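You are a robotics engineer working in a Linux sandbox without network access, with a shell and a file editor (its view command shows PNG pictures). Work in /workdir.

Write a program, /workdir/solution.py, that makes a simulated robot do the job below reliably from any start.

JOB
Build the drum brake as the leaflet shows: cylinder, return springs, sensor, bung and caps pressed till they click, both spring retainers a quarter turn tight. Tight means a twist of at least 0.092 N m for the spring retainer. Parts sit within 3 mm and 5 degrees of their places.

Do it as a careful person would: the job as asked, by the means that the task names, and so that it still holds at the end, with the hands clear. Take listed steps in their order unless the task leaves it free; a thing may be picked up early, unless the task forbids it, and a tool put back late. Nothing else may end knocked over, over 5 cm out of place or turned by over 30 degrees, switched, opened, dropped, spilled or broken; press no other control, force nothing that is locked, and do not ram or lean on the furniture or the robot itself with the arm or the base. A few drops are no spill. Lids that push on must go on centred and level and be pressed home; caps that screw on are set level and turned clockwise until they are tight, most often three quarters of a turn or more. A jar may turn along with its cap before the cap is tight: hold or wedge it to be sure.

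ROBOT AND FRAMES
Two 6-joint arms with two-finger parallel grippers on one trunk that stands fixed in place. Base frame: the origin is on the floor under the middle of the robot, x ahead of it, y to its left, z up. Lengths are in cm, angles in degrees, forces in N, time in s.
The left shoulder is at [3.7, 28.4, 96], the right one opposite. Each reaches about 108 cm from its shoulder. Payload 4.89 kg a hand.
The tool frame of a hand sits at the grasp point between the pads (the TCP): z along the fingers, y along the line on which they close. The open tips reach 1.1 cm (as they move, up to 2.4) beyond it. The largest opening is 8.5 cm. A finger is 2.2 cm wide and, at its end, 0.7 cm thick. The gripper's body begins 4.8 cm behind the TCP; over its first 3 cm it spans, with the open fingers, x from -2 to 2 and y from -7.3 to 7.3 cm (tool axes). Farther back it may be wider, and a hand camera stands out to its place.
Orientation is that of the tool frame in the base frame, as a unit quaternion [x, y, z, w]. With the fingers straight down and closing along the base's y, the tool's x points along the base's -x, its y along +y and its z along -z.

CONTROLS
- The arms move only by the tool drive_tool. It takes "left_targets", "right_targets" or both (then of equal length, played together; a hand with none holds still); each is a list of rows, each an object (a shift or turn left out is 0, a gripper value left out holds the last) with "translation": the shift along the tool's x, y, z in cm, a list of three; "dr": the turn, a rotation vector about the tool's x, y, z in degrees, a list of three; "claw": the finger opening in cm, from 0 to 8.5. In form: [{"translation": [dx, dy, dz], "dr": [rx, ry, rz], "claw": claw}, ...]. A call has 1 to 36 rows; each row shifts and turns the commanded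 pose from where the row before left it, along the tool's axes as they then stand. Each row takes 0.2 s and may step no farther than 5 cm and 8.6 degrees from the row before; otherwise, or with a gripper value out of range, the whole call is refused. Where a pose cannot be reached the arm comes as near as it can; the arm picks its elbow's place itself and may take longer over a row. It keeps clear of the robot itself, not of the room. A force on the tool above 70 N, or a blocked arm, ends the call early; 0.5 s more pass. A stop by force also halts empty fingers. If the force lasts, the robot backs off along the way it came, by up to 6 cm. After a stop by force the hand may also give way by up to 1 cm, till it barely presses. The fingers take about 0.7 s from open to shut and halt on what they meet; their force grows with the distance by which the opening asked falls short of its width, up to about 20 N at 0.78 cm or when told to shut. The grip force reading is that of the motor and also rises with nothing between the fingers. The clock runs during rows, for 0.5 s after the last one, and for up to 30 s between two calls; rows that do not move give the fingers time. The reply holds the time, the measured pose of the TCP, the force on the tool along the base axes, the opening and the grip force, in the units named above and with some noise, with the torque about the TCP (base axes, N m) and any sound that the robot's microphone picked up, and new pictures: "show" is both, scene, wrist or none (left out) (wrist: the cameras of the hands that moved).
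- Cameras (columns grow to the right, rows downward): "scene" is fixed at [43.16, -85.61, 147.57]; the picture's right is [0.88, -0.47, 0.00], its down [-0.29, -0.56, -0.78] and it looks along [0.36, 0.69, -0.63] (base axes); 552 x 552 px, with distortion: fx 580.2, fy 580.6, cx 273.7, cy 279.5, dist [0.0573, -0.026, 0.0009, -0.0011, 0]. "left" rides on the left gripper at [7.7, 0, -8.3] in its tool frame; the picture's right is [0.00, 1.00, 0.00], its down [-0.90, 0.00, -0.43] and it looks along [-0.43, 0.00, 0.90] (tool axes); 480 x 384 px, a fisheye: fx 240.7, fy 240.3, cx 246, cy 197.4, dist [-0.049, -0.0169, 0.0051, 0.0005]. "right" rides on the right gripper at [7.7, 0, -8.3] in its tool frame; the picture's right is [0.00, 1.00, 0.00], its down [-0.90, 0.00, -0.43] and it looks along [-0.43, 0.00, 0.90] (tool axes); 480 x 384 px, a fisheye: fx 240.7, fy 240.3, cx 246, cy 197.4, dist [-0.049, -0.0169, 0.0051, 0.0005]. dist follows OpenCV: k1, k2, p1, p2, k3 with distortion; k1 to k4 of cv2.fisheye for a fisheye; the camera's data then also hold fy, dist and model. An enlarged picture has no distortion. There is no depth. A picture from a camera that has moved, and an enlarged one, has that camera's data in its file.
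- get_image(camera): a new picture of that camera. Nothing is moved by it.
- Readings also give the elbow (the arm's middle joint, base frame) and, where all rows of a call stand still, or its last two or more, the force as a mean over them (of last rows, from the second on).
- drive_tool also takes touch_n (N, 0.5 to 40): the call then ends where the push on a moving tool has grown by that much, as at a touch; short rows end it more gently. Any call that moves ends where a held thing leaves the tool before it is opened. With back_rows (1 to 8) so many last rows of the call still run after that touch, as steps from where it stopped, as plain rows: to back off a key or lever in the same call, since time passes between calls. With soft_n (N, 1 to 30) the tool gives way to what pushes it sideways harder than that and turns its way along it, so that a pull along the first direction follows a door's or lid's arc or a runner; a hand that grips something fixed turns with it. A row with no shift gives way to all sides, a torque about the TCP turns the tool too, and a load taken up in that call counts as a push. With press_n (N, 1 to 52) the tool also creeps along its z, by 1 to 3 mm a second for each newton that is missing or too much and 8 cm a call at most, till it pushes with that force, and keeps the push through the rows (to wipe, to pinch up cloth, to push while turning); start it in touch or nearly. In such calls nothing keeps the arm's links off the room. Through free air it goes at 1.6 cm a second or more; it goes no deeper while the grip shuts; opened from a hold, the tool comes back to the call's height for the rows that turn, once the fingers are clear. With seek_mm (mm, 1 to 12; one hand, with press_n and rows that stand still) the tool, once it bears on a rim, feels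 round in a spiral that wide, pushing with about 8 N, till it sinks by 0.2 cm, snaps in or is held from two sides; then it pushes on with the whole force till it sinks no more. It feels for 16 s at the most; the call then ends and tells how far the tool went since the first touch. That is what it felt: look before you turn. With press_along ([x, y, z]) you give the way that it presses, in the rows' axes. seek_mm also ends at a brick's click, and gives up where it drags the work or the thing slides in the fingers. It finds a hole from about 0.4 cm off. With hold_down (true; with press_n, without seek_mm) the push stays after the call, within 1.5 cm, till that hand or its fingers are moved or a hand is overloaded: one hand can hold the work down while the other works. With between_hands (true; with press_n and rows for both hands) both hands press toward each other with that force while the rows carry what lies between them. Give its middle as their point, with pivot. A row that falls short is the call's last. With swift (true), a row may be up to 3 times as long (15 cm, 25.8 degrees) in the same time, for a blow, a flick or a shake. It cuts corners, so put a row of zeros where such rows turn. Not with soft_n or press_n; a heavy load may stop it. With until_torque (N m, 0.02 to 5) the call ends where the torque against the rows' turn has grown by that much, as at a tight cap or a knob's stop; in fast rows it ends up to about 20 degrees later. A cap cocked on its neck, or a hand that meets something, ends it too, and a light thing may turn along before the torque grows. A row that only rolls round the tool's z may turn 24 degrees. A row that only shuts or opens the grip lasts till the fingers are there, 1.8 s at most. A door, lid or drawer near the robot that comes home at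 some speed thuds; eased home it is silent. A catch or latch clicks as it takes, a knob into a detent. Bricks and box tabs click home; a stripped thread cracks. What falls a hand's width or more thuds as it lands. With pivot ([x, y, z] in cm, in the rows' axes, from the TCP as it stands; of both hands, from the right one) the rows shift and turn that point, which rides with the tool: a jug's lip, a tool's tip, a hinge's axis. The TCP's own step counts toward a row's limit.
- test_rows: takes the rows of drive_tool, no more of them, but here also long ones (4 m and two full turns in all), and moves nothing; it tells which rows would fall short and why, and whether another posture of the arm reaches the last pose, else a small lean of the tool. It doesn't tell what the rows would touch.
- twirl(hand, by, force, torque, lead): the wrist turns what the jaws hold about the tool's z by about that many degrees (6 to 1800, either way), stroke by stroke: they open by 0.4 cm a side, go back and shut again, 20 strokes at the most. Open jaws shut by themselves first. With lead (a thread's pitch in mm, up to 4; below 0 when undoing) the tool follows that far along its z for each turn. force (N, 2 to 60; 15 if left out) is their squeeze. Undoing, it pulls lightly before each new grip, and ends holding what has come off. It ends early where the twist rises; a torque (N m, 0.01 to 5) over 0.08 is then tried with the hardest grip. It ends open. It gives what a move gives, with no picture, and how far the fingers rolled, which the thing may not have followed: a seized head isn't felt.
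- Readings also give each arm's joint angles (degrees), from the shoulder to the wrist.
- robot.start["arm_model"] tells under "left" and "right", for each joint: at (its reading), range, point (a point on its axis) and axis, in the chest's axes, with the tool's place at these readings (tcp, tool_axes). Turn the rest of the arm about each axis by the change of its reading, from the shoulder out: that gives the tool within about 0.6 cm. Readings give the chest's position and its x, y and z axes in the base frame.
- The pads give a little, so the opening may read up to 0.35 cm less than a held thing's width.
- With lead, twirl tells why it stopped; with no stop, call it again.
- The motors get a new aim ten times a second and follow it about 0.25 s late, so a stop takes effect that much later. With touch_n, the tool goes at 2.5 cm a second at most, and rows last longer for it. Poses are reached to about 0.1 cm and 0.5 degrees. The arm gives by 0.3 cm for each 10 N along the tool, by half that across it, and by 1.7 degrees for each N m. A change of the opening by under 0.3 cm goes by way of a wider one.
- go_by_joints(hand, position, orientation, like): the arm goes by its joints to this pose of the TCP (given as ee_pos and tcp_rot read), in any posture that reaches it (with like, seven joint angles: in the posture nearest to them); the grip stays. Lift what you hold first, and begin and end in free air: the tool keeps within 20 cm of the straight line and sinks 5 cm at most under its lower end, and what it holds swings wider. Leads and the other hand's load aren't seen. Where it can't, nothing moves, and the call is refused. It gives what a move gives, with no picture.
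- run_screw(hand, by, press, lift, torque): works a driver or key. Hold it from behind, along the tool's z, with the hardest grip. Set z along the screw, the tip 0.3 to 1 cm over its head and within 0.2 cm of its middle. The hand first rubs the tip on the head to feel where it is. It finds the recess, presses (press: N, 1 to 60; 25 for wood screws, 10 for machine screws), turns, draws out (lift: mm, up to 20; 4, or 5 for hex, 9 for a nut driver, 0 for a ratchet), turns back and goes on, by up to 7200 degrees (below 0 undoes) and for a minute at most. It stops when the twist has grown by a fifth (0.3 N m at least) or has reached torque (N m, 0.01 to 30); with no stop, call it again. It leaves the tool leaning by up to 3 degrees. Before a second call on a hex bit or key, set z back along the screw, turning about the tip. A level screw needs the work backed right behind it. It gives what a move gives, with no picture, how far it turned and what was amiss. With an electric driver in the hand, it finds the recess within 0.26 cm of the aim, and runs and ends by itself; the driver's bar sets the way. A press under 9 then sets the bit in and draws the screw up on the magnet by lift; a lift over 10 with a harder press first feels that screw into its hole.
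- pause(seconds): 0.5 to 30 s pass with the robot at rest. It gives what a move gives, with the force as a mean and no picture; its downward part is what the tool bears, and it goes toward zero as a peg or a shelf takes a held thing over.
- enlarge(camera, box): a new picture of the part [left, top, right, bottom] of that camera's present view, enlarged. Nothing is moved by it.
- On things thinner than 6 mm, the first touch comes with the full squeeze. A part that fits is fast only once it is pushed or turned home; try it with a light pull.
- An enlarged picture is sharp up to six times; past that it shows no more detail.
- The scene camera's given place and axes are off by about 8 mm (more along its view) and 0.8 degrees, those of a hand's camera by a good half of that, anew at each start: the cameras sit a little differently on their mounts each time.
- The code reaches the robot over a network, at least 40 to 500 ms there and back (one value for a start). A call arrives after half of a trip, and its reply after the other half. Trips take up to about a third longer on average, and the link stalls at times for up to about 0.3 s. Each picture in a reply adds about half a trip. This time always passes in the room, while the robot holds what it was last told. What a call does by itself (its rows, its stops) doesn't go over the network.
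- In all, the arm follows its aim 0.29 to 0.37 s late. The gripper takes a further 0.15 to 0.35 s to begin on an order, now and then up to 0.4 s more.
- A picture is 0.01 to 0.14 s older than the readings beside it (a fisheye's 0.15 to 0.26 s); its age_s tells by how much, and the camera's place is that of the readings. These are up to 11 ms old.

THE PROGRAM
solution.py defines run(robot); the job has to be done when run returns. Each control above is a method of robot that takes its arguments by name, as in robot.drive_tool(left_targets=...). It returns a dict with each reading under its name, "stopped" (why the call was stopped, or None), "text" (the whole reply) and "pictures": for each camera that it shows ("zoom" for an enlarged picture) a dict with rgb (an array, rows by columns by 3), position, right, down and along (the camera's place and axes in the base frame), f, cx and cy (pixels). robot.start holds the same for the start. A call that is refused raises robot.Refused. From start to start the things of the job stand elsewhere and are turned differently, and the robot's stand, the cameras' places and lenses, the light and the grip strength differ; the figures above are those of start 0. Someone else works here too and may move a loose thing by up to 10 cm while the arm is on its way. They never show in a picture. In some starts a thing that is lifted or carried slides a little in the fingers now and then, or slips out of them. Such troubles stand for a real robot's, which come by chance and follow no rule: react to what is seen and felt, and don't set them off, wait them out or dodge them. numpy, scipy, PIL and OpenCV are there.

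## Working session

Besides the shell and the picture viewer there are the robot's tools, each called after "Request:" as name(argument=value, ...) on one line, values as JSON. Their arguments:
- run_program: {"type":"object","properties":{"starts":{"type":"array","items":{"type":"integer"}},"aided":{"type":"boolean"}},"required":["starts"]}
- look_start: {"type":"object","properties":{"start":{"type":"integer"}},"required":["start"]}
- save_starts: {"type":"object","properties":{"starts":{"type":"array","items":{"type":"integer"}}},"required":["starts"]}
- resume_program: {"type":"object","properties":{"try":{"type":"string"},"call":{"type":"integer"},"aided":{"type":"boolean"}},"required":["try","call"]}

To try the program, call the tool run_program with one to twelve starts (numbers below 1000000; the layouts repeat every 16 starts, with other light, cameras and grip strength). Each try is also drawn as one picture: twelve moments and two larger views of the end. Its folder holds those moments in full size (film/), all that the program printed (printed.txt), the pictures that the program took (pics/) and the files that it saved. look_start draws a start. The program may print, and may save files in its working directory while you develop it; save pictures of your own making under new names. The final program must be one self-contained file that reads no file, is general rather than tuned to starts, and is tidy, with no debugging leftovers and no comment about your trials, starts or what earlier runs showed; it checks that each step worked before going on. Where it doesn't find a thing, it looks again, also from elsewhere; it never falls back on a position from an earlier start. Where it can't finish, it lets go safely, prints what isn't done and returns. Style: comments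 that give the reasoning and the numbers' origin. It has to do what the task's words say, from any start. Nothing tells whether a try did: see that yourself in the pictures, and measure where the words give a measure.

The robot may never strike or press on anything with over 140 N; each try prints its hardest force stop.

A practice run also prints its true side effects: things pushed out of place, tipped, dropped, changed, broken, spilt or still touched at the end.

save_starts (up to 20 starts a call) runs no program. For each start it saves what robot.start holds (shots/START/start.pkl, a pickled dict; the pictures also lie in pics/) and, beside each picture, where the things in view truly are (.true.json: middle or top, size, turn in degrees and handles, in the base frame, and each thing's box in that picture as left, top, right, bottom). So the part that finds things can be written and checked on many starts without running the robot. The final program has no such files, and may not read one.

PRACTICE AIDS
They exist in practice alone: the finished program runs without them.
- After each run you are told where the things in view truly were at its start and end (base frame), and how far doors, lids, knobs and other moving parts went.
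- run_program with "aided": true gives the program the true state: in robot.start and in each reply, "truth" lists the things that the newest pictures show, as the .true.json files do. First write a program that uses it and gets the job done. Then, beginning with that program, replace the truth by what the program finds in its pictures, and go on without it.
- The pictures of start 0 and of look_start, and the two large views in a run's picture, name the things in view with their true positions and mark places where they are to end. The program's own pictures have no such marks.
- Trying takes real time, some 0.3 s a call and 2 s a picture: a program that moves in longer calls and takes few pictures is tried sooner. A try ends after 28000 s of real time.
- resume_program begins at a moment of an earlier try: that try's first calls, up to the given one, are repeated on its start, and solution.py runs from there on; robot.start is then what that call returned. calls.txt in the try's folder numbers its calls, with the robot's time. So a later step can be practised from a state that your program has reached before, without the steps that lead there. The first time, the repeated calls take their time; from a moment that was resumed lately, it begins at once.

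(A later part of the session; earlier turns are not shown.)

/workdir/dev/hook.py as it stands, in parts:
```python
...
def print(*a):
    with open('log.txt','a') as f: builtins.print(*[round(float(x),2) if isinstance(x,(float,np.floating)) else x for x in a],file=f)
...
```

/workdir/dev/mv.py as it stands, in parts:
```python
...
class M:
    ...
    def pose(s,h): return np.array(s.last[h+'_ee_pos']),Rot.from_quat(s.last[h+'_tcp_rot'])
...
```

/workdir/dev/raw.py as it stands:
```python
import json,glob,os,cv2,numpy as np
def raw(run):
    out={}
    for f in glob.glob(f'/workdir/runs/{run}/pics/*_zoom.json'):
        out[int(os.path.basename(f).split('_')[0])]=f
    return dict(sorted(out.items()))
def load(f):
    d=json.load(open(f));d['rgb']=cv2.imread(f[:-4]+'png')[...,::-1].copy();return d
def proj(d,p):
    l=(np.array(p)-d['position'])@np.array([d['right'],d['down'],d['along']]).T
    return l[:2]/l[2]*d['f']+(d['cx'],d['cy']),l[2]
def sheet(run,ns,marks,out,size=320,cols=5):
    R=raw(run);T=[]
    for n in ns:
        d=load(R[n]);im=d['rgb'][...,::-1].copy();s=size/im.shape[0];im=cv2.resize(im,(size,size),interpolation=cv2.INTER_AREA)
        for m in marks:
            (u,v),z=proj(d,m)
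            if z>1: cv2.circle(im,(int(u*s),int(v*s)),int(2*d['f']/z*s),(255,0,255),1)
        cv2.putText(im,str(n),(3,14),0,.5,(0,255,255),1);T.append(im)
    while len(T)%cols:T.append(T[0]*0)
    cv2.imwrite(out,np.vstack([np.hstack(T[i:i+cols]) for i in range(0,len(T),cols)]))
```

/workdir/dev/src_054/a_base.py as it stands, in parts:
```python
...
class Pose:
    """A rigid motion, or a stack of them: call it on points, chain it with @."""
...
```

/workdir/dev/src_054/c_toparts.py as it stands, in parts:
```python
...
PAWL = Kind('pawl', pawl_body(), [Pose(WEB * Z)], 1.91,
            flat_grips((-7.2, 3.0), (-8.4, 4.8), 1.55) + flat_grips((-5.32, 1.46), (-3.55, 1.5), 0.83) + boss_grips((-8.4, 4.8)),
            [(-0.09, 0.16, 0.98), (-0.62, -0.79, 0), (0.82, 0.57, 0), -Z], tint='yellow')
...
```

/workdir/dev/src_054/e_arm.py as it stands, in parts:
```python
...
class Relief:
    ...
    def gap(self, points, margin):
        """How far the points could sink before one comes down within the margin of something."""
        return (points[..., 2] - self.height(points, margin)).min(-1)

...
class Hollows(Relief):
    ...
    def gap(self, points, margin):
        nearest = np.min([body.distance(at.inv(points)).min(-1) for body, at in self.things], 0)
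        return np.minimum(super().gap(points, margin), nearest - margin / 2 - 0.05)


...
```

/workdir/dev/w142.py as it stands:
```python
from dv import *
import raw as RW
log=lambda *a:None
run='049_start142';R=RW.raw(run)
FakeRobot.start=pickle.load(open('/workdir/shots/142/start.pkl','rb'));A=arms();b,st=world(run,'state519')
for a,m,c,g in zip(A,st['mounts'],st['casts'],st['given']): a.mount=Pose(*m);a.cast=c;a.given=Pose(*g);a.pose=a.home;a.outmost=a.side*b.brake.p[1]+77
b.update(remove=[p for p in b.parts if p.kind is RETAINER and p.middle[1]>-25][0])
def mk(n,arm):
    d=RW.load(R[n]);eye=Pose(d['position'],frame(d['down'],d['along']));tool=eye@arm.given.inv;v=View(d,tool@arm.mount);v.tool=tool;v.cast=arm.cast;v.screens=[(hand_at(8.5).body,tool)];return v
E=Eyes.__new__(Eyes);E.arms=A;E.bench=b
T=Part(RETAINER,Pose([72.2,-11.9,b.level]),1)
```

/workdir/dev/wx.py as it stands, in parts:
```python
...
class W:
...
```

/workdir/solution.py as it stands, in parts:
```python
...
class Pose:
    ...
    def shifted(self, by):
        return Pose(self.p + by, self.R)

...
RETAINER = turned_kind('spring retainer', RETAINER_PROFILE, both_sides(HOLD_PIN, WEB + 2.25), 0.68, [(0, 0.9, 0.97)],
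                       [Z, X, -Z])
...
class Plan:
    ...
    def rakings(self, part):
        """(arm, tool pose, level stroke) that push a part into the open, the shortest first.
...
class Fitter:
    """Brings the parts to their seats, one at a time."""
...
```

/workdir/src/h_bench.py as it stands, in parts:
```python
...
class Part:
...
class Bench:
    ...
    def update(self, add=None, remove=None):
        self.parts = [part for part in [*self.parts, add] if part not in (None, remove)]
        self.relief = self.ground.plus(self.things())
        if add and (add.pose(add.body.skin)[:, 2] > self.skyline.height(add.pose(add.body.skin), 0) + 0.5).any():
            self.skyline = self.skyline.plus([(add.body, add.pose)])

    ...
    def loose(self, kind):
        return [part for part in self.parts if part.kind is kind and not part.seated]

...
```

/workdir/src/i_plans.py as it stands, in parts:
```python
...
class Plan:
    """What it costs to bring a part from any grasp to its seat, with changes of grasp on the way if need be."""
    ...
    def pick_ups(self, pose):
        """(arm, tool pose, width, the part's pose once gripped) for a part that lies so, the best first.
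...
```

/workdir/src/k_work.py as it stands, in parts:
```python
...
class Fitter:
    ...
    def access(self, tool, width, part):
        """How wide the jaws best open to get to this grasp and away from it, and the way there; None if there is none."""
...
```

```bash
cd /workdir; cat src/i_plans.py; cat dev/ev_drop.py
```

```text
# ---------------------------------------------------------------------------- choosing grasps

SLACK = 0.5   # the least by which the jaws open wider than the part
AWAY = 12     # from so far back a hand goes straight along its fingers to get close to the other
RUN_UP = 7    # and from so far back to get a finger under something
CHANGE = 5.0  # the cost of setting a part down or handing it over; a hand that leans by 35 degrees costs 1
# Shifts of a grasp, along the tool's axes, for where it just does not fit.
SKIMPS = np.array([(0, 0, 0), (0, 0, -0.08), (0, 0, -0.18), (0.3, 0, -0.08), (-0.3, 0, -0.08),
                   (0, 0.15, -0.08), (0, -0.15, -0.08), (0, 0, -0.4), (0.6, 0, -0.1), (-0.6, 0, -0.1)])
# How much a pushing finger leans, and how far its lower corner is past the part's middle. With the last,
# its knuckle is a millimetre over the bench, and it gets to a middle that is 2.6 cm under the plate.
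SLANTS = (0, -0.3), (20, -0.15), (35, 0.15), (47, 0.15), (55, 0.15), (60, 0.15), (61.7, -0.15)


def leaning(tools):
    """The cost of a leaning hand; it may not lean so far that one finger has to get under the part."""
    tilt = angle(tools.z, -Z)
    return np.where((tilt < 62) & (abs(tools.R[..., 2, 1]) < 0.6), (tilt / 35) ** 2, np.inf)


def effort(tools, widths, relief, care):
    """What it costs to have the opened hand at each of these poses; infinite where it does not fit.

    care is the cost of each millimetre by which the fingers come closer than two to something.
    """
    lean = leaning(tools)
    cost = np.full(len(lean), np.inf)
    for width in np.unique(widths):
        hand = hand_at(round(width + SLACK, 1))
        fit = np.flatnonzero((widths == width) & np.isfinite(lean))
        for points, around, under in ((hand.corners, 0, 0), (hand.rest, 0.9, 0.5), (hand.fingers, 0, 0)):
            fit = fit[relief.gaps(tools[fit], points, around) > under]
        cost[fit] = lean[fit]
        for around, under, more in ((0.5, 0.1, 0.7), (0.2, 0.1, care), (0.1, 0.05, care)):
            fit = fit[relief.gaps(tools[fit], hand.fingers, around) < under]
            cost[fit] += more
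    return cost


def grasps_on(kind, grip):
    """Tool poses that put the pads on a grip's line, and their costs: a long bite near the balance holds best."""
    length, along, tip = norm(grip.b - grip.a), unit(grip.b - grip.a), tip_reach(grip.width)
    if length > 2.5:
        choices = np.linspace(0, 1, int(length / 0.8) | 1)[1:-1], [0], (0.25, 0.38, 0.6, 1.0)
    else:
        choices = [0.5], np.linspace(-1.12, 1.12, 9) if kind not in SHOES else [0], (-0.2, 0.05, 0.25, 0.4, 0.6, 0.95)
    pitches = [90] if kind.round and grip.closing[2] else range(0, 360, 15)  # about its axis, all are the same
    share, aside, depth, pitch = lattice(*choices, np.radians(pitches)).T[..., None]
    if length > 2.5:  # on a thin bar, only the corner of a leaning pad can reach past the middle
        corner = (0.4 - PAD_HALF * abs(np.cos(pitch))) / np.maximum(abs(np.sin(pitch)), 0.1)
        depth = np.where(depth < 0.3, np.minimum(depth, corner), depth)
    R = frame(grip.closing, np.cos(pitch) * along + np.sin(pitch) * np.cross(grip.closing, along))
    middle = grip.a + share * length * along
    tools = Pose(middle - aside * R[..., 0] - (tip - depth) * R[..., 2], R)
    line = tools.inv(stations(grip.a, grip.b, 0.05))
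    inside = np.minimum(PAD_HALF - abs(line[..., 0]), tip - line[..., 2])
    cover, bite = 0.05 * (inside > 0.05).sum(1), inside.max(1)
    good = np.flatnonzero((cover > min(0.4 * length, 0.6)) & (bite > 0.22) & ((length <= 2.5) | (abs(tools.z @ along) < 0.75)))
    skin = kind.body.skin
    wider = skin[abs((skin - grip.a) @ grip.closing) > grip.width / 2 + 0.05]
    points = tools[good].inv(np.vstack([thinned(skin, 40), thinned(wider, 500)]))
    hands = [hand_at(round(grip.width + more, 1)).whole for more in (0.3, SLACK + 0.3)]
    good = good[np.all([hand.distance(points, 0.1).min(1) > 0.06 for hand in hands], 0)]
    lever = norm(np.cross(middle[good] - kind.balance, grip.closing)) + abs(aside[good, 0])
    return tools[good], grip.cost + 0.8 / np.minimum(cover[good], 2) + 0.4 / np.minimum(bite[good], 0.8) + 0.35 * lever


def bites(points, width):
    """Whether the pads get hold of a part, given by points in the tool's frame, where it has this width."""
    between = points[(abs(points[:, 0]) < PAD_HALF - 0.1) & (points[:, 2] < tip_reach(width) - 0.1), 1]
    return min(between.max(initial=0), -between.min(initial=0)) > width / 2 - 0.08


def behind(part, opening, way, azimuth, tilt, past):
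    """The tool's pose with its lower finger 2 mm over the ground and 3 mm short of pushing the part this way."""
    points, middle = part.pose(part.body.skin), part.pose(part.kind.balance)
    ahead = bearing(heading(way) + azimuth)
    axes = frame(Z + ahead, sight_line(heading(ahead), 90 - tilt))
    tip = np.r_[middle[:2], points[:, 2].min() + 0.2] + past * ahead
    tool = Pose(tip - axes @ (0, -opening / 2 - 0.7, tip_reach(opening)), axes)
    finger = hand_at(opening).fingers
    finger, aside = tool(finger[finger[:, 1] < 0.75]), abs((points - middle) @ np.cross(Z, way))
    front = (finger[finger[:, 2] < max(points[:, 2].max(), tip[2] + 0.1)] @ way).max()
    return tool.shifted(((points[aside < aside.min() + PAD_HALF] @ way).min() - front - 0.3) * way)


def all_ways(kind, pose, tools):
    """These grasps on a part at this pose, for every turn of it that looks the same."""
    return stacked([pose @ same @ tools for same in kind.turns])


def tip_height(tools, opening):
    x, y, z = abs(tools.R[..., 2, :]).T
    return tools.p[..., 2] - PAD_HALF * x - (opening / 2 + 0.7) * y - tip_reach(opening) * z


class Grasps:
    """Ways to hold a kind of part: tool poses in its frame, with their widths and costs.

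    taking and leaving are the costs, by rest, turn and grasp, of taking the part from the bare
    bench and of leaving it there. It may be let go a few mm up, where a finger is in the way.
    """

    def __init__(self, kind, tools, widths, costs):
        self.tools, self.widths, self.costs = stacked(tools), np.hstack(widths), np.hstack(costs)
        self.taking, self.leaving = np.zeros((2, len(kind.rests), len(kind.turns), len(self.costs)), np.float32)
        for (i, rest), (j, same) in itertools.product(enumerate(kind.rests), enumerate(kind.turns)):
            poses = kind.lying(rest) @ same @ self.tools
            fall = np.maximum(0.1 - tip_height(poses, self.widths + SLACK), 0)
            lean = np.where(poses(CAMERA_CORNERS)[..., 2].min(1) > 0.6, leaning(poses), np.inf)
            self.taking[i, j] = np.where(fall == 0, lean, np.inf)
            self.leaving[i, j] = np.where(fall < 0.8, lean + 3 * fall, np.inf)


@functools.lru_cache(maxsize=1)
def all_grasps(kind):
    flips = [Pose()] if kind.round else [Pose(), Pose(R=turn(Z, 180))]
    return Grasps(kind, *zip(*[(tools @ flip, np.full(len(costs), grip.width), costs)
                               for grip in kind.grips for tools, costs in [grasps_on(kind, grip)] for flip in flips]))


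def side_by_side(givers, takers):
    """Which pairs of grasps on one part are likely to leave each other room, at the fingertips and at the palms."""
    tips, palms = (cdist(givers.advanced(length).p, takers.advanced(length).p) for length in (2.4, -6))
    return (abs(givers.z @ takers.z.T + 0.3) < 0.5) & (tips > 3.2) & (palms > 12.6)


class Plan:
    """What it costs to bring a part from any grasp to its seat, with changes of grasp on the way if need be."""

    def __init__(self, kind, seat, arms, bench):
        self.kind, self.seat, self.arms, self.bench = kind, seat, arms, bench
        self.grasps = grasps = all_grasps(kind)
        seating, taking, leaving = self.seating(grasps)[1].min(1), grasps.taking.min(1), grasps.leaving.min(1)
        self.value = grasps.costs + seating  # by arm and grasp
        for _ in range(3):
            self.onward = CHANGE + (taking + self.value.min(0)).min(1)  # by rest
            by_bench = (leaving + self.onward[:, None]).min(0)
            by_hand = [self.handing(value) for value in self.value[::-1]]
            self.value = grasps.costs + np.minimum(np.minimum(seating, by_bench), by_hand)

    def handing(self, value):
        """For each grasp, the cost of going on by the other hand, whose grasps have this value."""
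        tools = self.grasps.tools
        takers = cheapest(value)[0]
        takers = takers[np.unique(np.c_[3 * tools.z, tools.advanced(2).p / 1.5][takers].round(), axis=0, return_index=True)[1]]
        cost = np.full(len(value), np.inf)
        for some in np.array_split(takers, 1 + len(takers) // 30):
            cost = np.minimum(cost, np.where(side_by_side(tools, tools[some]), value[some], np.inf).min(1, initial=np.inf))
        return CHANGE + cost

    def efforts(self, tools, widths, care=CHANGE, space=None):
        """By arm and pose."""
        cost = effort(tools, np.resize(widths, len(tools.p)), space or self.bench.relief, care)
        fit = np.isfinite(cost)
        costs = np.tile(cost, (2, 1))
        for arm, own in zip(self.arms, costs):
            own[fit] += arm.strain(tools[fit], self.bench.relief)
        return costs

    def seating(self, grasps, care=CHANGE):
        """The tool's poses at the seat, and their costs by arm, turn and grasp."""
        goals = all_ways(self.kind, self.seat, grasps.tools)
        costs = 1.5 * self.efforts(goals, grasps.widths, care).reshape(2, len(self.kind.turns), -1)
        if self.kind is RETAINER:  # the last joint does the twisting, by up to 122 degrees
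            costs[..., (angle(grasps.tools.z, -Z) > 8) | (norm(grasps.tools.p[:, :2]) > 0.5)] = np.inf
            costs[np.abs([arm.posture(goals)[1] for arm in self.arms]).reshape(costs.shape) > ROLL - 122] += 1
        if self.kind is PISTON:  # wrist and camera keep to their side, as the other hand steadies the cylinder
            crowding = self.seat.inv(goals([(-5.5, 0, -8.3), (10, 0, -8.3)]))[..., 2].min(1) < -1.5 + care / 5
            costs[:, crowding.reshape(costs.shape[1:])] = costs[int(self.seat.z @ Y > 0)] = np.inf
        return goals, costs

    def pick_ups(self, pose):
        """(arm, tool pose, width, the part's pose once gripped) for a part that lies so, the best first.

        Where there is no plain way, the part is taken askew, and the jaws turn it as they shut; or the fingers
        reach in under something; or they make do with a smaller bite.
        """
        square, widths, skin = all_ways(self.kind, pose, self.grasps.tools), self.grasps.widths, self.kind.body.skin
        for skimp, space, askew in itertools.product(SKIMPS, (self.bench.relief, self.bench.hollows()), (0, 20, -20, 40, -40, 55, -55)):
            tools = Pose(square.advanced(2).p, turn(Z, askew) @ square.R) @ Pose(skimp - 2 * Z)
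            costs = self.efforts(tools, widths, space=space) + np.tile(self.value, len(self.kind.turns))
            for arm, i in itertools.islice(zip(*cheapest(costs)), 100 if skimp.any() else 400):
                gripped, width = tools[i] @ Pose(-skimp * (1, 0, 1)) @ square[i].inv @ pose, widths[i % len(widths)]
                if ((not askew or space.gap(gripped(skin), 0.2) > -0.25)
                        and (not skimp.any() or bites(tools[i].inv(gripped(self.kind.body.shell)), width))):
                    yield self.arms[arm], tools[i], width, gripped

    def strokes(self, part, opening):
        """(cost, opening, tool pose, level stroke) by which a finger can push the part to where it lies more in the open."""
        bench, space, fingers = self.bench, self.bench.hollows(), hand_at(opening).fingers
        points, ways = part.pose(thinned(part.body.skin, 100)), bearing(np.arange(0, 360, 10))
        which, azimuth, slant = lattice(range(len(ways)), (0, 90, -90, 180), range(len(SLANTS))).T
        tools = stacked([behind(part, opening, ways[i], a, *SLANTS[k]) for i, a, k in zip(which, azimuth, slant)])

        def openness(moved):
            return np.mean([bench.relief.height(moved, margin) < points[:, 2].min() + 0.35 for margin in (0, 0.4, 0.8, 1.6)], (0, -1))

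        going = np.arange(len(which))
        for length in np.arange(0, 15, 0.5):
            moved = points + max(length - 0.4, 0) * ways[:, None]
            going = going[((space.gap(moved, 0) > -0.17) & (bench.from_edge(moved) > 5))[which[going]]]
            for some in (hand_at(opening).corners, thinned(fingers, 300)):
                going = going[space.gaps(tools[going].shifted(length * ways[which[going]]), some, 0.1) > 0.05]
            gain = (openness(moved) - openness(points))[which]
            yield from ((0.2 * length + 0.15 * slant[i] - 10 * gain[i], opening, tools[i], length * ways[which[i]])
                        for i in going if gain[i] > 0.08)

    def rakings(self, part):
        """(arm, opening, tool pose, level stroke) that push a part into the open, the best first."""
        space, choices = self.bench.hollows(), [choice for opening in (WIDE_OPEN, 4, 0) for choice in self.strokes(part, opening)]
        for (_, opening, tool, stroke), flip in itertools.product(sorted(choices, key=operator.itemgetter(0))[:1500], (0, 180)):
            hand, tool = hand_at(opening), tool @ Pose(R=turn(Z, flip))
            run_up = stacked([tool.advanced(-back) for back in range(RUN_UP + 1)])
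            path = stacked([run_up, run_up.shifted(stroke), *(tool.shifted(stroke * share) for share in np.arange(0.125, 1, 0.125))])
            if (part.body.distance(part.pose.inv(run_up(hand.fingers))).min() > 0.05
                    and space.gaps(path, hand.rest, 0.3).min() > 0.05 and space.gaps(path, hand.fingers, 0.1).min() > 0.05):
                yield from ((arm, opening, tool, stroke) for arm in self.arms if np.isfinite(arm.strain(path, self.bench.relief)).all())

    def pushes(self):
        """(arm, tool pose) with the shut fingertips on top of the seated part, the best first."""
        azimuth, elevation, spin = lattice(range(0, 360, 30), (89, 75, 62), range(0, 360, 30)).T
        axes = frame(bearing(spin), sight_line(azimuth, elevation))
        tools = Pose(self.seat(self.kind.body.high * Z) - tip_reach(0) * axes[..., 2], axes)
        return ((self.arms[arm], tools[i]) for arm, i in zip(*cheapest(self.efforts(tools.shifted(0.6 * Z), 0))))

    def next_step(self, arm, width):
        """What is best done with the part as this arm holds it now, and where."""
        held, own = Grasps(self.kind, [arm.hold.inv], [width], [0]), self.arms.index(arm)
        goals, seating = self.seating(held, care=0.4)
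        seating = seating[own, :, 0]
        leaving = held.leaving[..., 0] + self.onward[:, None]
        handing = CHANGE + np.where(side_by_side(held.tools, self.grasps.tools)[0], self.value[1 - own], np.inf)
        steps = [(seating.min(), 'seat', [goals[seating.argmin()]]), (handing.min(), 'hand over', self.meetings(arm, handing))]
        steps += [(costs.min(), 'set down', self.spots(arm, width, rest, self.kind.turns[costs.argmin()]))
                  for rest, costs in enumerate(leaving)]
        steps.sort(key=operator.itemgetter(0))
        return first(((step, where) for cost, step, places in steps if cost < np.inf for where in places),
                     'it lies badly in the fingers')

    def spots(self, arm, width, rest, same):
        """Tool poses that leave the part at a free place on the bench, from where it can be taken in a better way."""
        bench, grasps, lying = self.bench, self.grasps, self.kind.lying(self.kind.rests[rest])
        tool = lying @ same @ arm.hold.inv
        tool = tool.shifted(max(0.16 - tip_height(tool, width + SLACK), 0) * Z)
        costs = self.value[:, None] + grasps.taking[rest]
        taker, again, grasp = np.unravel_index(costs.argmin(), costs.shape)
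        x, y, z, yaw = lattice(np.arange(-56, 57, 2), np.arange(BENCH_FRONT + 5, 14, 2), [BENCH], np.arange(0, 360, 30)).T
        places = Pose(bench.brake(np.c_[x, y, z]), frame(bearing(yaw), Z))
        footprint = lying(thinned(self.kind.body.skin, 60))
        places = places[bench.relief.gaps(places, footprint, 1.5) > -0.1]
        edge = bench.from_edge(places(footprint))
        costs = (self.efforts(places @ tool, width)[self.arms.index(arm)]
                 + self.efforts(places @ (lying @ self.kind.turns[again] @ grasps.tools[grasp]), grasps.widths[grasp])[taker]
                 + (norm(places.p - bench.brake.p) + norm(places.p - arm.pose.p)) / 60
                 + (bench.relief.gaps(places, footprint, 3.5) < -0.1)
                 + np.where(edge > 2, (20 if self.kind.round else 8) / np.maximum(edge, 2), np.inf))
        yield from (places[i] @ tool for i in cheapest(costs)[0])

    def meetings(self, giver, costs):
        """(giver's pose, taker's grasp, width) for a hand-over, with both hands leaning alike toward each other."""
        taker, held, skyline = giver.other, giver.hold.inv, self.bench.skyline
        for i in cheapest(costs)[0][:300]:
            grasp, width = self.grasps.tools[i], self.grasps.widths[i]
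            hand, relative = hand_at(round(width + 1.6, 1)), giver.hold @ grasp
            points = np.vstack([relative.advanced(-back)(np.vstack([hand.fingers, hand.rest])) for back in (0, 2)])
            if giver.hand.whole.distance(points).min() < 0.3:
                continue
            x, y, z, yaw, lean = lattice(range(-20, 21, 10), (-10, -4), (12, 16, 20), range(-40, 41, 20), (-20, 0, 20)).T
            across = bearing(yaw + 90 * giver.side)
            axes = frame(across, np.tan(np.radians(lean))[:, None] * np.cross(across, Z) - Z)
            givers = Pose(self.bench.brake(np.c_[x, y, z]), axes @ frame(grasp.z - held.z, grasp.z + held.z).T @ held.R)
            takers = givers @ relative
            ease = giver.strain(givers, skyline) + taker.strain(takers, skyline) + z / 8 + abs(lean) / 20 + abs(x) / 100
            for j in cheapest(np.where(taker.reaches(takers.advanced(-AWAY)), ease, np.inf))[0][:100]:
                if (min(giver.headroom(givers[j], skyline), taker.headroom(takers[j], skyline)) > 1.5
                        and giver.room(givers[j]) > 5 and taker.room(takers[j].advanced(-AWAY), givers[j]) > 2
                        and not giver.hindered(givers[j], skyline)
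                        and not taker.hindered(takers[j].advanced(-AWAY), skyline, givers[j])):
                    yield givers[j], grasp, width
from wx import *
run='048_start139';txt=open(f'/workdir/runs/{run}/log.txt').read();A=arms();cv2.setNumThreads(1)
def cases(kind,where,N):
    k=re.findall(f'^== {kind.name} (\\d+) ',txt,re.M)[-1];b,st=world(run,'state'+k);b.update(remove=b.loose(kind)[0]);rng=np.random.default_rng(1);out=[]
    bare=Body([s for s in PLATE.solids if not abs(s.high[2]-.22)<1e-6]);things=[(bare,b.brake)]+b.things();core=kind.body.core[:300]
    for _ in range(3000):
        if where=='in': at=b.brake(np.r_[rng.normal(0,3.2,2),0.0])
        else: at=b.brake.p+BENCH*Z+rng.uniform(10,13.5)*bearing(rng.uniform(60,300))
        pose=Pose(at,turn(Z,rng.uniform(0,360)))@kind.lying(kind.rests[rng.choice([0,3]) if kind in(PAWL,LEVER) else rng.integers(len(kind.rests))])
        if min(o.distance(t.inv(pose(core))).min() for o,t in things)>-0.02: out.append(Part(kind,pose.shifted(rng.normal(0,.03,3)),1))
        if len(out)==N: break
    return b,out
if __name__=='__main__':
  for job in sys.argv[2:]:
    name,where=job.split(':');kind=globals()[name];b,L=cases(kind,where,int(sys.argv[1]));F=Fitter.__new__(Fitter);F.bench=b;P=Plan(kind,b.brake@kind.seats[-1],A,b);t=time.time();res='';bad=[]
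    for p in L:
        r='.' if any(F.access(t_,w,p) for a,t_,w,g in P.pick_ups(p.pose)) else 'r' if os.environ.get('RAKE') and next(P.rakings(p),None) else 'X';res+=r
        if r=='X': bad.append(tuple(b.brake.inv(p.middle)[:2].round(1))+(round(p.pose.z[2]),))
    print(job,res,round(time.time()-t),bad[:8],flush=True)
```

```bash
cd /workdir; cat dev/t_build.py; cat dev/hook.py | head -60; sed -n 140,200p runs/054_start155/calls.txt | cut -c1-80 | tr '\n' ';'; ls runs | tail -12; cat runs/054_start155/printed.txt; cat runs/054_start149/printed.txt
```

```text
log=print
_run=run
class Stop(BaseException): pass
def run(robot):
  global ROBOT
  try:
    ROBOT=robot=Counted(robot)
    if RESUME: robot.n=RESUME[1]
    _run(robot)
  except Stop: pass
  except Exception: print(traceback.format_exc())
  import resource;print('== END',robot.n,robot.last['time_s'],'cpu',time.process_time(),'MB',resource.getrusage(0).ru_maxrss//1000)
if RESUME:
    def finit(F,A):
        st=pickle.load(open(f'/workdir/runs/{RESUME[0]}/state{RESUME[1]}.pkl','rb'))
        F.arms=A;F.tight={};F.ears=A[0].ears;F.eyes=e=Eyes.__new__(Eyes);e.arms=A
        for a,m,c in zip(A,st['mounts'],st['casts']): a.mount=Pose(*m);a.cast=c
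        F.bench=e.bench=Bench(Pose(*st['brake']),Pose(*st['leaflet']));e.bench.parts=[unplain(t) for t in st['parts']];e.bench.update();e.swept=[],[];F.ears.holding=len(F.caught)
    Fitter.__init__=finit;Eyes.take_stock=lambda s:None
_fit=Fitter.fit
def fit(F,kind,seat):
    if any(p.seated and p.kind is kind and norm(p.middle-seat(kind.body.centre))<1 for p in F.bench.parts): return
    TAG[0]=kind.name.replace(' ','')[:7]
    pickle.dump(state(F.eyes),open(f'state{ROBOT.n}.pkl','wb'));print('==',kind.name,ROBOT.n,ROBOT.last.get('time_s'),'pic',_N[0])
    if kind.name==STOP: raise Stop
    _fit(F,kind,seat)
Fitter.fit=fit
_att=Fitter.attempt
def att(F,plan,**k):
    try: return _att(F,plan,**k)
    except Trouble as t: print('!! TROUBLE',ROBOT.n,ROBOT.last['time_s'],'pic',_N[0],[f.name for f in traceback.extract_tb(t.__traceback__)[2:]],[a.pose.p for a in F.arms],'truly',truly(plan.kind));raise
Fitter.attempt=att
_follow=Eyes.follow
def follow(self,lead):
    p=_follow(self,lead);print('  follow',_N[0]-2,lead.kind.name[:8],lead.score,'->',p.kind.name[:8],p.score,p.middle,p.pose.z[2]);return p
Eyes.follow=follow
_sw=Eyes.sweep
def sw(self,*a): print('  sweep',_N[0]);return _sw(self,*a)
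Eyes.sweep=sw
_init=Arm.__init__
def init(self,robot,name,ears):
    if RESUME:
        last=robot.start;robot.start=pickle.load(open(f'/workdir/dev/start{START}.pkl','rb'));_init(self,robot,name,ears);robot.start=last
        if 'time_s' not in robot.last: robot.pause(seconds=.5)
        self.read(robot.last)
    else:
        pickle.dump(dict(robot.start),open(f'/workdir/dev/start{START}.pkl','wb'));_init(self,robot,name,ears)
Arm.__init__=init

def truly(kind):
    if not ROBOT.start.get('truth'): return ''
    t=ROBOT.get_image(camera='scene').get('truth');t=t['things'] if isinstance(t,dict) else t
    return [x['centre'] for x in t if TN.get(x['name'],x['name'])==kind.name]
_r0=_run
def _run(robot):
    _r0(robot)
    if robot.start.get('truth'):
        t=robot.get_image(camera='scene').get('truth');t=t['things'] if isinstance(t,dict) else t
        print('   tilts',[(x['name'][-8:],x['tilt']) for x in t if x['tilt'] not in(0,90)])
import glob,os,pickle,time,builtins,sys,traceback,json
for _f in sorted(glob.glob('/workdir/src/*.py')): exec(compile(open(_f).read(),_f,'exec'))
cv2.setNumThreads(1)
np.set_printoptions(precision=2,suppress=True,linewidth=190,legacy='1.25')
def print(*a):
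    with open('log.txt','a') as f: builtins.print(*[round(float(x),2) if isinstance(x,(float,np.floating)) else x for x in a],file=f)
import re as _re
START=int(_re.search(r'start(\d+)',os.getcwd())[1])
LIMIT=globals().get('LIMIT',5000);TAG=['v'];_N=[0];_look=Arm.look
def _l(self,points):
    v=_look(self,points);v.name=f'{_N[0]:03d}_{TAG[0]}_{sys._getframe(1).f_code.co_name}_{self.name}';_N[0]+=1
    pickle.dump(dict(rgb=v.rgb,f=v.f[0],cx=v.c[0],cy=v.c[1],cast=v.cast,eye=(v.eye.p,v.eye.R),tool=(self.pose.p,self.pose.R),hands=[(float(a.opening),a.pose.p,a.pose.R) for a in (self,self.other)]),open(v.name+'.pkl','wb'))
    return v
Arm.look=_l
class Counted:
    def __init__(s,r): s.r=r;s.n=0;s.start=r.start;s.Refused=r.Refused;s.last=r.start
    def __getattr__(s,k):
        def f(**a):
            out=getattr(s.r,k)(**a);s.n+=1
            if 'time_s' in out: s.last=out
            if out.get('truth'): s.truth=out['truth']
            h=out.get('heard','');st=out.get('stopped')
            if h or st and 'as was asked' not in st: print('  ##',s.n,out.get('time_s'),h,str(st)[:110],out.get('left_gripper_width'),out.get('right_gripper_width'))
            if out.get('time_s',0)>LIMIT: raise Stop
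            return out
        return f
def P2(p): return (p.p,p.R)
def plain(p): return (KINDS.index(p.kind),p.pose.p,p.pose.R,p.score,p.seated)
def unplain(t):
    p=Part(KINDS[t[0]],Pose(t[1],t[2]),t[3]);p.seated=t[4];return p
def state(eyes): return dict(mounts=[P2(a.mount) for a in eyes.arms],casts=[a.cast for a in eyes.arms],brake=P2(eyes.bench.brake),leaflet=P2(eyes.bench.leaflet),parts=[plain(p) for p in eyes.bench.parts])
TN={'brake piston':'piston','silver brake shoe':'silver shoe','blue brake shoe':'blue shoe','adjuster strut':'strut','yellow hold-down spring':'hold-down spring','handbrake lever':'lever','adjuster pawl':'pawl','white pivot cap':'pivot cap'}
def truth(s): return json.load(open(glob.glob(f'/workdir/shots/{s%16}/pics/*scene*.true.json')[0]))['things']
140 357.4 s drive_tool;141 359.1 s drive_tool;142 361.4 s drive_tool;143 368.9 s drive_tool;144 375.4 s drive_tool;145 375.5 s enlarge;146 375.6 s enlarge;147 382.1 s drive_tool;148 384.8 s drive_tool;149 384.9 s enlarge;150 386.8 s drive_tool;151 387.7 s drive_tool;152 388.7 s drive_tool;153 389.6 s drive_tool;154 391.5 s drive_tool;155 393.1 s drive_tool;156 395.0 s drive_tool;157 396.9 s drive_tool;158 399.2 s drive_tool;159 399.3 s enlarge;160 403.4 s drive_tool;161 403.5 s enlarge;162 408.6 s drive_tool;163 414.3 s drive_tool;164 414.4 s enlarge;165 416.3 s drive_tool;166 419.2 s drive_tool;167 419.5 s enlarge;168 423.4 s drive_tool;169 423.5 s enlarge;170 431.7 s drive_tool;171 431.8 s enlarge;172 434.1 s drive_tool;173 434.3 s enlarge;174 439.2 s drive_tool;175 439.3 s enlarge;176 445.0 s drive_tool;177 445.1 s enlarge;178 451.1 s drive_tool;179 451.2 s enlarge;180 456.0 s drive_tool;181 456.0 s enlarge;182 461.5 s drive_tool;183 461.6 s enlarge;184 467.3 s drive_tool;185 467.4 s enlarge;186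 473.3 s drive_tool;187 473.4 s enlarge;188 479.0 s drive_tool;189 479.1 s enlarge;190 486.1 s drive_tool;191 492.8 s drive_tool;192 492.9 s enlarge;193 495.2 s drive_tool;194 495.3 s enlarge;195 501.7 s drive_tool;196 507.7 s drive_tool;197 507.8 s enlarge;198 511.1 s drive_tool;199 511.2 s enlarge;200 513.9 s drive_tool;049_start148
051_start142
052_start142
053_start140
054_start149
054_start150
054_start151
054_start152
054_start153
054_start154
054_start155
054_start156
piston: it is not where it was seen
piston: no hand can get at it
piston: no hand can get at it
piston: no hand can get at it
Stopped: index 96 is out of bounds for axis 3 with size 92. Not fitted: piston, piston, bung, sensor, blue shoe, silver shoe, strut, red return spring, green return spring, hold-down spring, hold-down spring, spring retainer, spring retainer, pawl, lever, pivot cap, pivot cap.
red return spring: it slipped out of the fingers
pawl: it slipped out of the fingers
pawl: no hand can get at it
pawl: no hand can get at it
pawl: no hand can get at it
pawl: no hand can get at it
pawl: no hand can get at it
pawl: no hand can get at it
pawl: no hand can get at it
pawl: no hand can get at it
pawl: no hand can get at it
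Stopped: the pawl could not be fitted. Not fitted: pawl, lever, pivot cap, pivot cap.
```

```bash
cd /workdir/dev; cat > t_149.py <<'E'
from wx import *
w=W('054_start149','044_start101','pawl');b=w.b
for p in b.loose(PAWL): b.update(remove=p)
part=Part(PAWL,Pose(*pickle.load(open('p149.pkl','rb'))),1)
P=Plan(PAWL,b.brake@PAWL.seats[0],w.A,b);t=time.time();n=0
for a,t_,wd,g in P.pick_ups(part.pose):
    acc=w.F.access(t_,wd,part)
    if acc:
        print(a.name,t_.p-b.brake.p,t_.z,wd,g.gap(part.pose),acc,round(time.time()-t,1));n+=1
        if n>6:break
print(time.time()-t)
E
timeout 200 python t_149.py
```

```text
left [-1.949 -1.996  2.568] [-0.    -0.011 -1.   ] 1.55 (2.1972320632906738e-14, 4.658930632189978e-15) (5.05, array([-0.   , -0.011, -1.   ])) 2.0
right [-1.874 -1.994  2.687] [-0.259 -0.012 -0.966] 1.55 (2.2748467065386707e-14, 5.89464474416702e-16) (2.05, array([ 0.   , -0.011, -1.   ])) 2.0
right [-1.949 -1.996  2.568] [-0.    -0.011 -1.   ] 1.55 (2.1972320632906738e-14, 4.658930632189978e-15) (5.05, array([-0.   , -0.011, -1.   ])) 2.0
left [-1.949 -1.996  2.568] [-0.    -0.011 -1.   ] 1.55 (2.2748467065386707e-14, 2.8870481407243693e-15) (5.05, array([-0.   , -0.011, -1.   ])) 2.0
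right [-1.874 -1.994  2.687] [-0.259 -0.012 -0.966] 1.55 (2.2748467065386707e-14, 1.0018508744410423e-15) (2.05, array([ 0.   , -0.011, -1.   ])) 2.0
right [-1.949 -1.996  2.568] [-0.    -0.011 -1.   ] 1.55 (2.2748467065386707e-14, 2.8870481407243693e-15) (5.05, array([-0.   , -0.011, -1.   ])) 2.0
right [-1.603 -1.994  2.614] [-0.259 -0.012 -0.966] 1.55 (2.2748467065386707e-14, 5.89464474416702e-16) (5.05, array([ 0.   , -0.011, -1.   ])) 2.0
2.023437976837158
```

```bash
cd /workdir; cp runs/054_start155/stateX.pkl runs/054_start155/state189.pkl; ./build dev "('054_start155',189)" bung; sed -i '1s/^/LIMIT=2400;/' solution.py; cat solution.py
```

```text
LIMIT=2400;RESUME=('054_start155',189);STOP='bung'
exec(open('/workdir/dev/hook.py').read())
exec(open('/workdir/dev/t_build.py').read())
```

Request:
resume_program(try="054_start155", call=189)

```text
start 155: the program ran to its end; ended at 725 s after 98 calls; force stops 0; side effects: none; picture: runs/056_start155/film.png
truly, at the start (base frame, cm): brake piston middle [65.9, 5.5, 75.2], turned -33.0 degrees; brake piston middle [59.4, 21.1, 75.2], turned 74.0 degrees; silver brake shoe middle [81.5, 6.4, 75.9], turned -109.0 degrees; blue brake shoe middle [70.0, -25.7, 75.9], turned -88.0 degrees; adjuster strut middle [74.1, 29.1, 76.5], turned 88.0 degrees; yellow hold-down spring middle [73.8, -34.9, 75.1], turned -72.0 degrees; yellow hold-down spring middle [87.8, -45.8, 76.1], turned 4.0 degrees; handbrake lever middle [76.6, -63.3, 74.6], turned -56.0 degrees; adjuster pawl middle [91.0, -23.3, 74.3], turned 61.0 degrees; wheel cylinder middle [61.2, 31.6, 76.1], turned -103.0 degrees; red return spring middle [95.9, 32.5, 75.8], turned 12.0 degrees; green return spring middle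 [98.0, 20.5, 74.9], turned 77.0 degrees; spring retainer middle [90.4, -33.2, 74.4], turned -108.0 degrees; spring retainer middle [61.6, -49.4, 74.4], turned 68.0 degrees; white pivot cap middle [64.3, -44.4, 75.5], turned -4.0 degrees; white pivot cap middle [73.4, -43.9, 75.5], turned -89.0 degrees
truly, at the end (base frame, cm): brake piston middle [89.3, -8.4, 79.1], turned 90.0 degrees; brake piston middle [89.3, -13.5, 79.1], turned -90.0 degrees; silver brake shoe middle [81.5, 6.4, 75.9], turned -109.0 degrees; blue brake shoe middle [70.0, -25.7, 75.9], turned -88.0 degrees; adjuster strut middle [74.1, 29.1, 76.5], turned 88.0 degrees; yellow hold-down spring middle [73.8, -34.9, 75.1], turned -72.0 degrees; yellow hold-down spring middle [87.8, -45.8, 76.1], turned 4.0 degrees; handbrake lever middle [76.6, -63.3, 74.6], turned -56.0 degrees; adjuster pawl middle [91.0, -23.3, 74.3], turned 61.0 degrees; wheel cylinder middle [89.3, -11.0, 78.4], turned -90.0 degrees; red return spring middle [95.9, 32.5, 75.8], turned 12.0 degrees; green return spring middle [98.0, 20.5, 74.9], turned 77.0 degrees; spring retainer middle [90.4, -33.2, 74.4], turned -108.0 degrees; spring retainer middle [61.6, -49.4, 74.4], turned 68.0 degrees; white pivot cap middle [64.3, -44.4, 75.5], turned -4.0 degrees; white pivot cap middle [73.4, -43.9, 75.5], turned -89.0 degrees
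```

```bash
cd /workdir; cut -c1-200 $(ls -d runs/* | tail -1)/log.txt | tail -90
```

```text
== piston 189 479.1 pic 0
  pre left [-0.32  0.13 -0.94] 4.64 0.0 0.01 1.0 0.01 0.0
!! TROUBLE 191 484.5 pic 1 ['pick'] [array([67.41,  5.11, 81.51]), array([ 57.88, -55.96, 104.07])] truly 
piston: it is not where it was seen
  follow 1 piston 0.84 -> piston 0.06 [66.03  5.74 75.12] 0.21
  follow 5 piston 0.47 -> piston 0.63 [70.76 -3.88 75.12] 0.07
  pre left [ 0.42 -0.16 -0.9 ] 7.32 0.0 0.62 0.9 0.13 1.33
  step set down
  follow 8 piston 0.63 -> piston 0.71 [91.35 13.04 75.3 ] 0.18
  pre left [-0.06 -0.33 -0.94] 4.6 0.0 0.84 1.0 0.04 0.07
  insp 0.76 0.76 0.96 [-0.03  0.07  0.04] [ 1.98 -0.13 -0.07] w 2.58
  step seat
  slid 0.01 0.78 0.81
  steady [-0.04 -0.03 -0.13] [-2.1  0.4 24.5]
   down [ 0.    0.38 -0.03] [ 3.1 -1.6 -0.4] 
   p6 [ 0.06 -0.03 -0.08] [0.8 6.2 2. ] 
   p6 [ 0.06 -0.03 -0.07] [1.9 6.4 1.9] 
  check 0.59 [-0.09  0.03  0.02] [-2.62 -2.03 -0.  ]
== piston 250 625.7 pic 16
  pre right [ 0.04 -0.36 -0.93] 4.62 0.0 0.89 1.0 0.08 0.27
  insp 0.76 0.68 0.95 [ 0.04  0.02 -0.02] [-3.68 -0.32  0.52] w 2.59
  step seat
  slid 0.01 0.84 0.83
  steady [-0.05  0.   -0.12] [-1.2 -0.1 26.3]
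   down [-0.07 -1.99 -0.05] [-0.5  0.4 -0.7] 
   p6 [-0.09 -1.65 -0.02] [-3.6 -1.   0.9] 
   p6 [-0.11 -0.79 -0.03] [-1.4 -0.7  0.7] 
   p6 [-0.13 -0.16 -0.02] [-0.3 -1.7  0.9] 
   p6 [-0.12 -0.15 -0.01] [-0.4 -7.2  0.4] 
  check 0.61 [ 0.19 -0.05  0.1 ] [1.18 2.02 0.  ]
== bung 287 724.6 pic 22
== END 287 724.6 cpu 12.5 MB 231
```

```bash
cd /workdir/dev; cat > t_142.py <<'E'
from w142 import *
P=Plan(RETAINER,b.brake@RETAINER.seats[0],A,b);F=Fitter.__new__(Fitter);F.bench=b
t=time.time();print(any(F.access(t_,w,T) for a,t_,w,g in P.pick_ups(T.pose)),time.time()-t)
for g in itertools.islice(P.rakings(T),3): print(g[0].name,g[1],g[2].p,g[2].z,g[3],T.middle-b.brake.p,time.time()-t)
T2=Part(RETAINER,T.pose.shifted(g[3]),1);print(any(F.access(t_,w,T2) for a,t_,w,g in P.pick_ups(T2.pose)))
E
timeout 250 python t_142.py; grep rake ../runs/052_start142/log.txt; cd ..; ./build; grep -n "log(\|DEBUG\|truth\|open(" solution.py; python -m pyflakes solution.py; grep -n "start\b" solution.py | head -20
```

```text
False 18.487101554870605
right 8.5 [ 74.819 -12.474  79.103] [ 0.566  0.674 -0.474] [-7.277  6.106  0.   ] [-8.266 -5.869 -2.55 ] 19.265307188034058
right 8.5 [ 74.819 -12.474  79.103] [ 0.566  0.674 -0.474] [-7.277  6.106  0.   ] [-8.266 -5.869 -2.55 ] 19.27501082420349
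left 8.5 [72.556 -9.243 79.103] [ 0.827  0.301 -0.474] [ 3.249 -8.927  0.   ] [-8.266 -5.869 -2.55 ] 19.283901929855347
True
  rake left [ 0.66  0.56 -0.5 ] [-7.07  8.43  0.  ] [-7.17  8.49 -0.03] [0.2 0.2 0.2]
2450 lines; longest 138
790:    return -np.diff(np.log(rgb + np.float32(10)))
799:    image = cv2.GaussianBlur(np.log(rgb.astype(np.float32) + 30), (0, 0), blur)
1242:    grey = np.log(view.sample(view.rgb, points).mean(2, dtype=np.float32) + 30)
4:pictures of the parts; where anything lies is found anew at every start, by fitting these
835:        self.place, self.start = place[keep], points[keep]
840:        self.shift = np.tile(shifts[1:-1], (len(self.start), 1))
844:        run = unit(view.project(self.start + 0.01 * direction[keep]) - view.project(self.start))
846:        field = view.sample(view.field, self.start[:, None] + shifts[:, None] * self.across[:, None])
857:        off = self.shift - np.einsum('ij,ij->i', pose(self.place) - self.start, self.across)[:, None]
1010:    """One arm with its gripper and camera. Link lengths are those of robot.start['arm_model']."""
1020:        self.read(robot.start)
1021:        self.lens = robot.start['pictures'][name]
2290:        start = goal.shifted((part.kind.depth + 0.35) * seat.z)
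2291:        arm.travel(start.shifted(3 * Z), self.bench.berth(part.kind), rest=1)
2295:        if not arm.move(start, pace=0.5, touch_n=5)['stopped']:
2297:                arm.settle(start, free=seat.z)
2304:                arm.move(start, pace=0.5)
2305:        arm.move(start.shifted(3 * Z), pace=0.5)
python3.13: No module named pyflakes
```

```bash
cd /workdir; cp -r src dev/src_057; cp solution.py dev/solution_057.py
```

```text
(no output)
```

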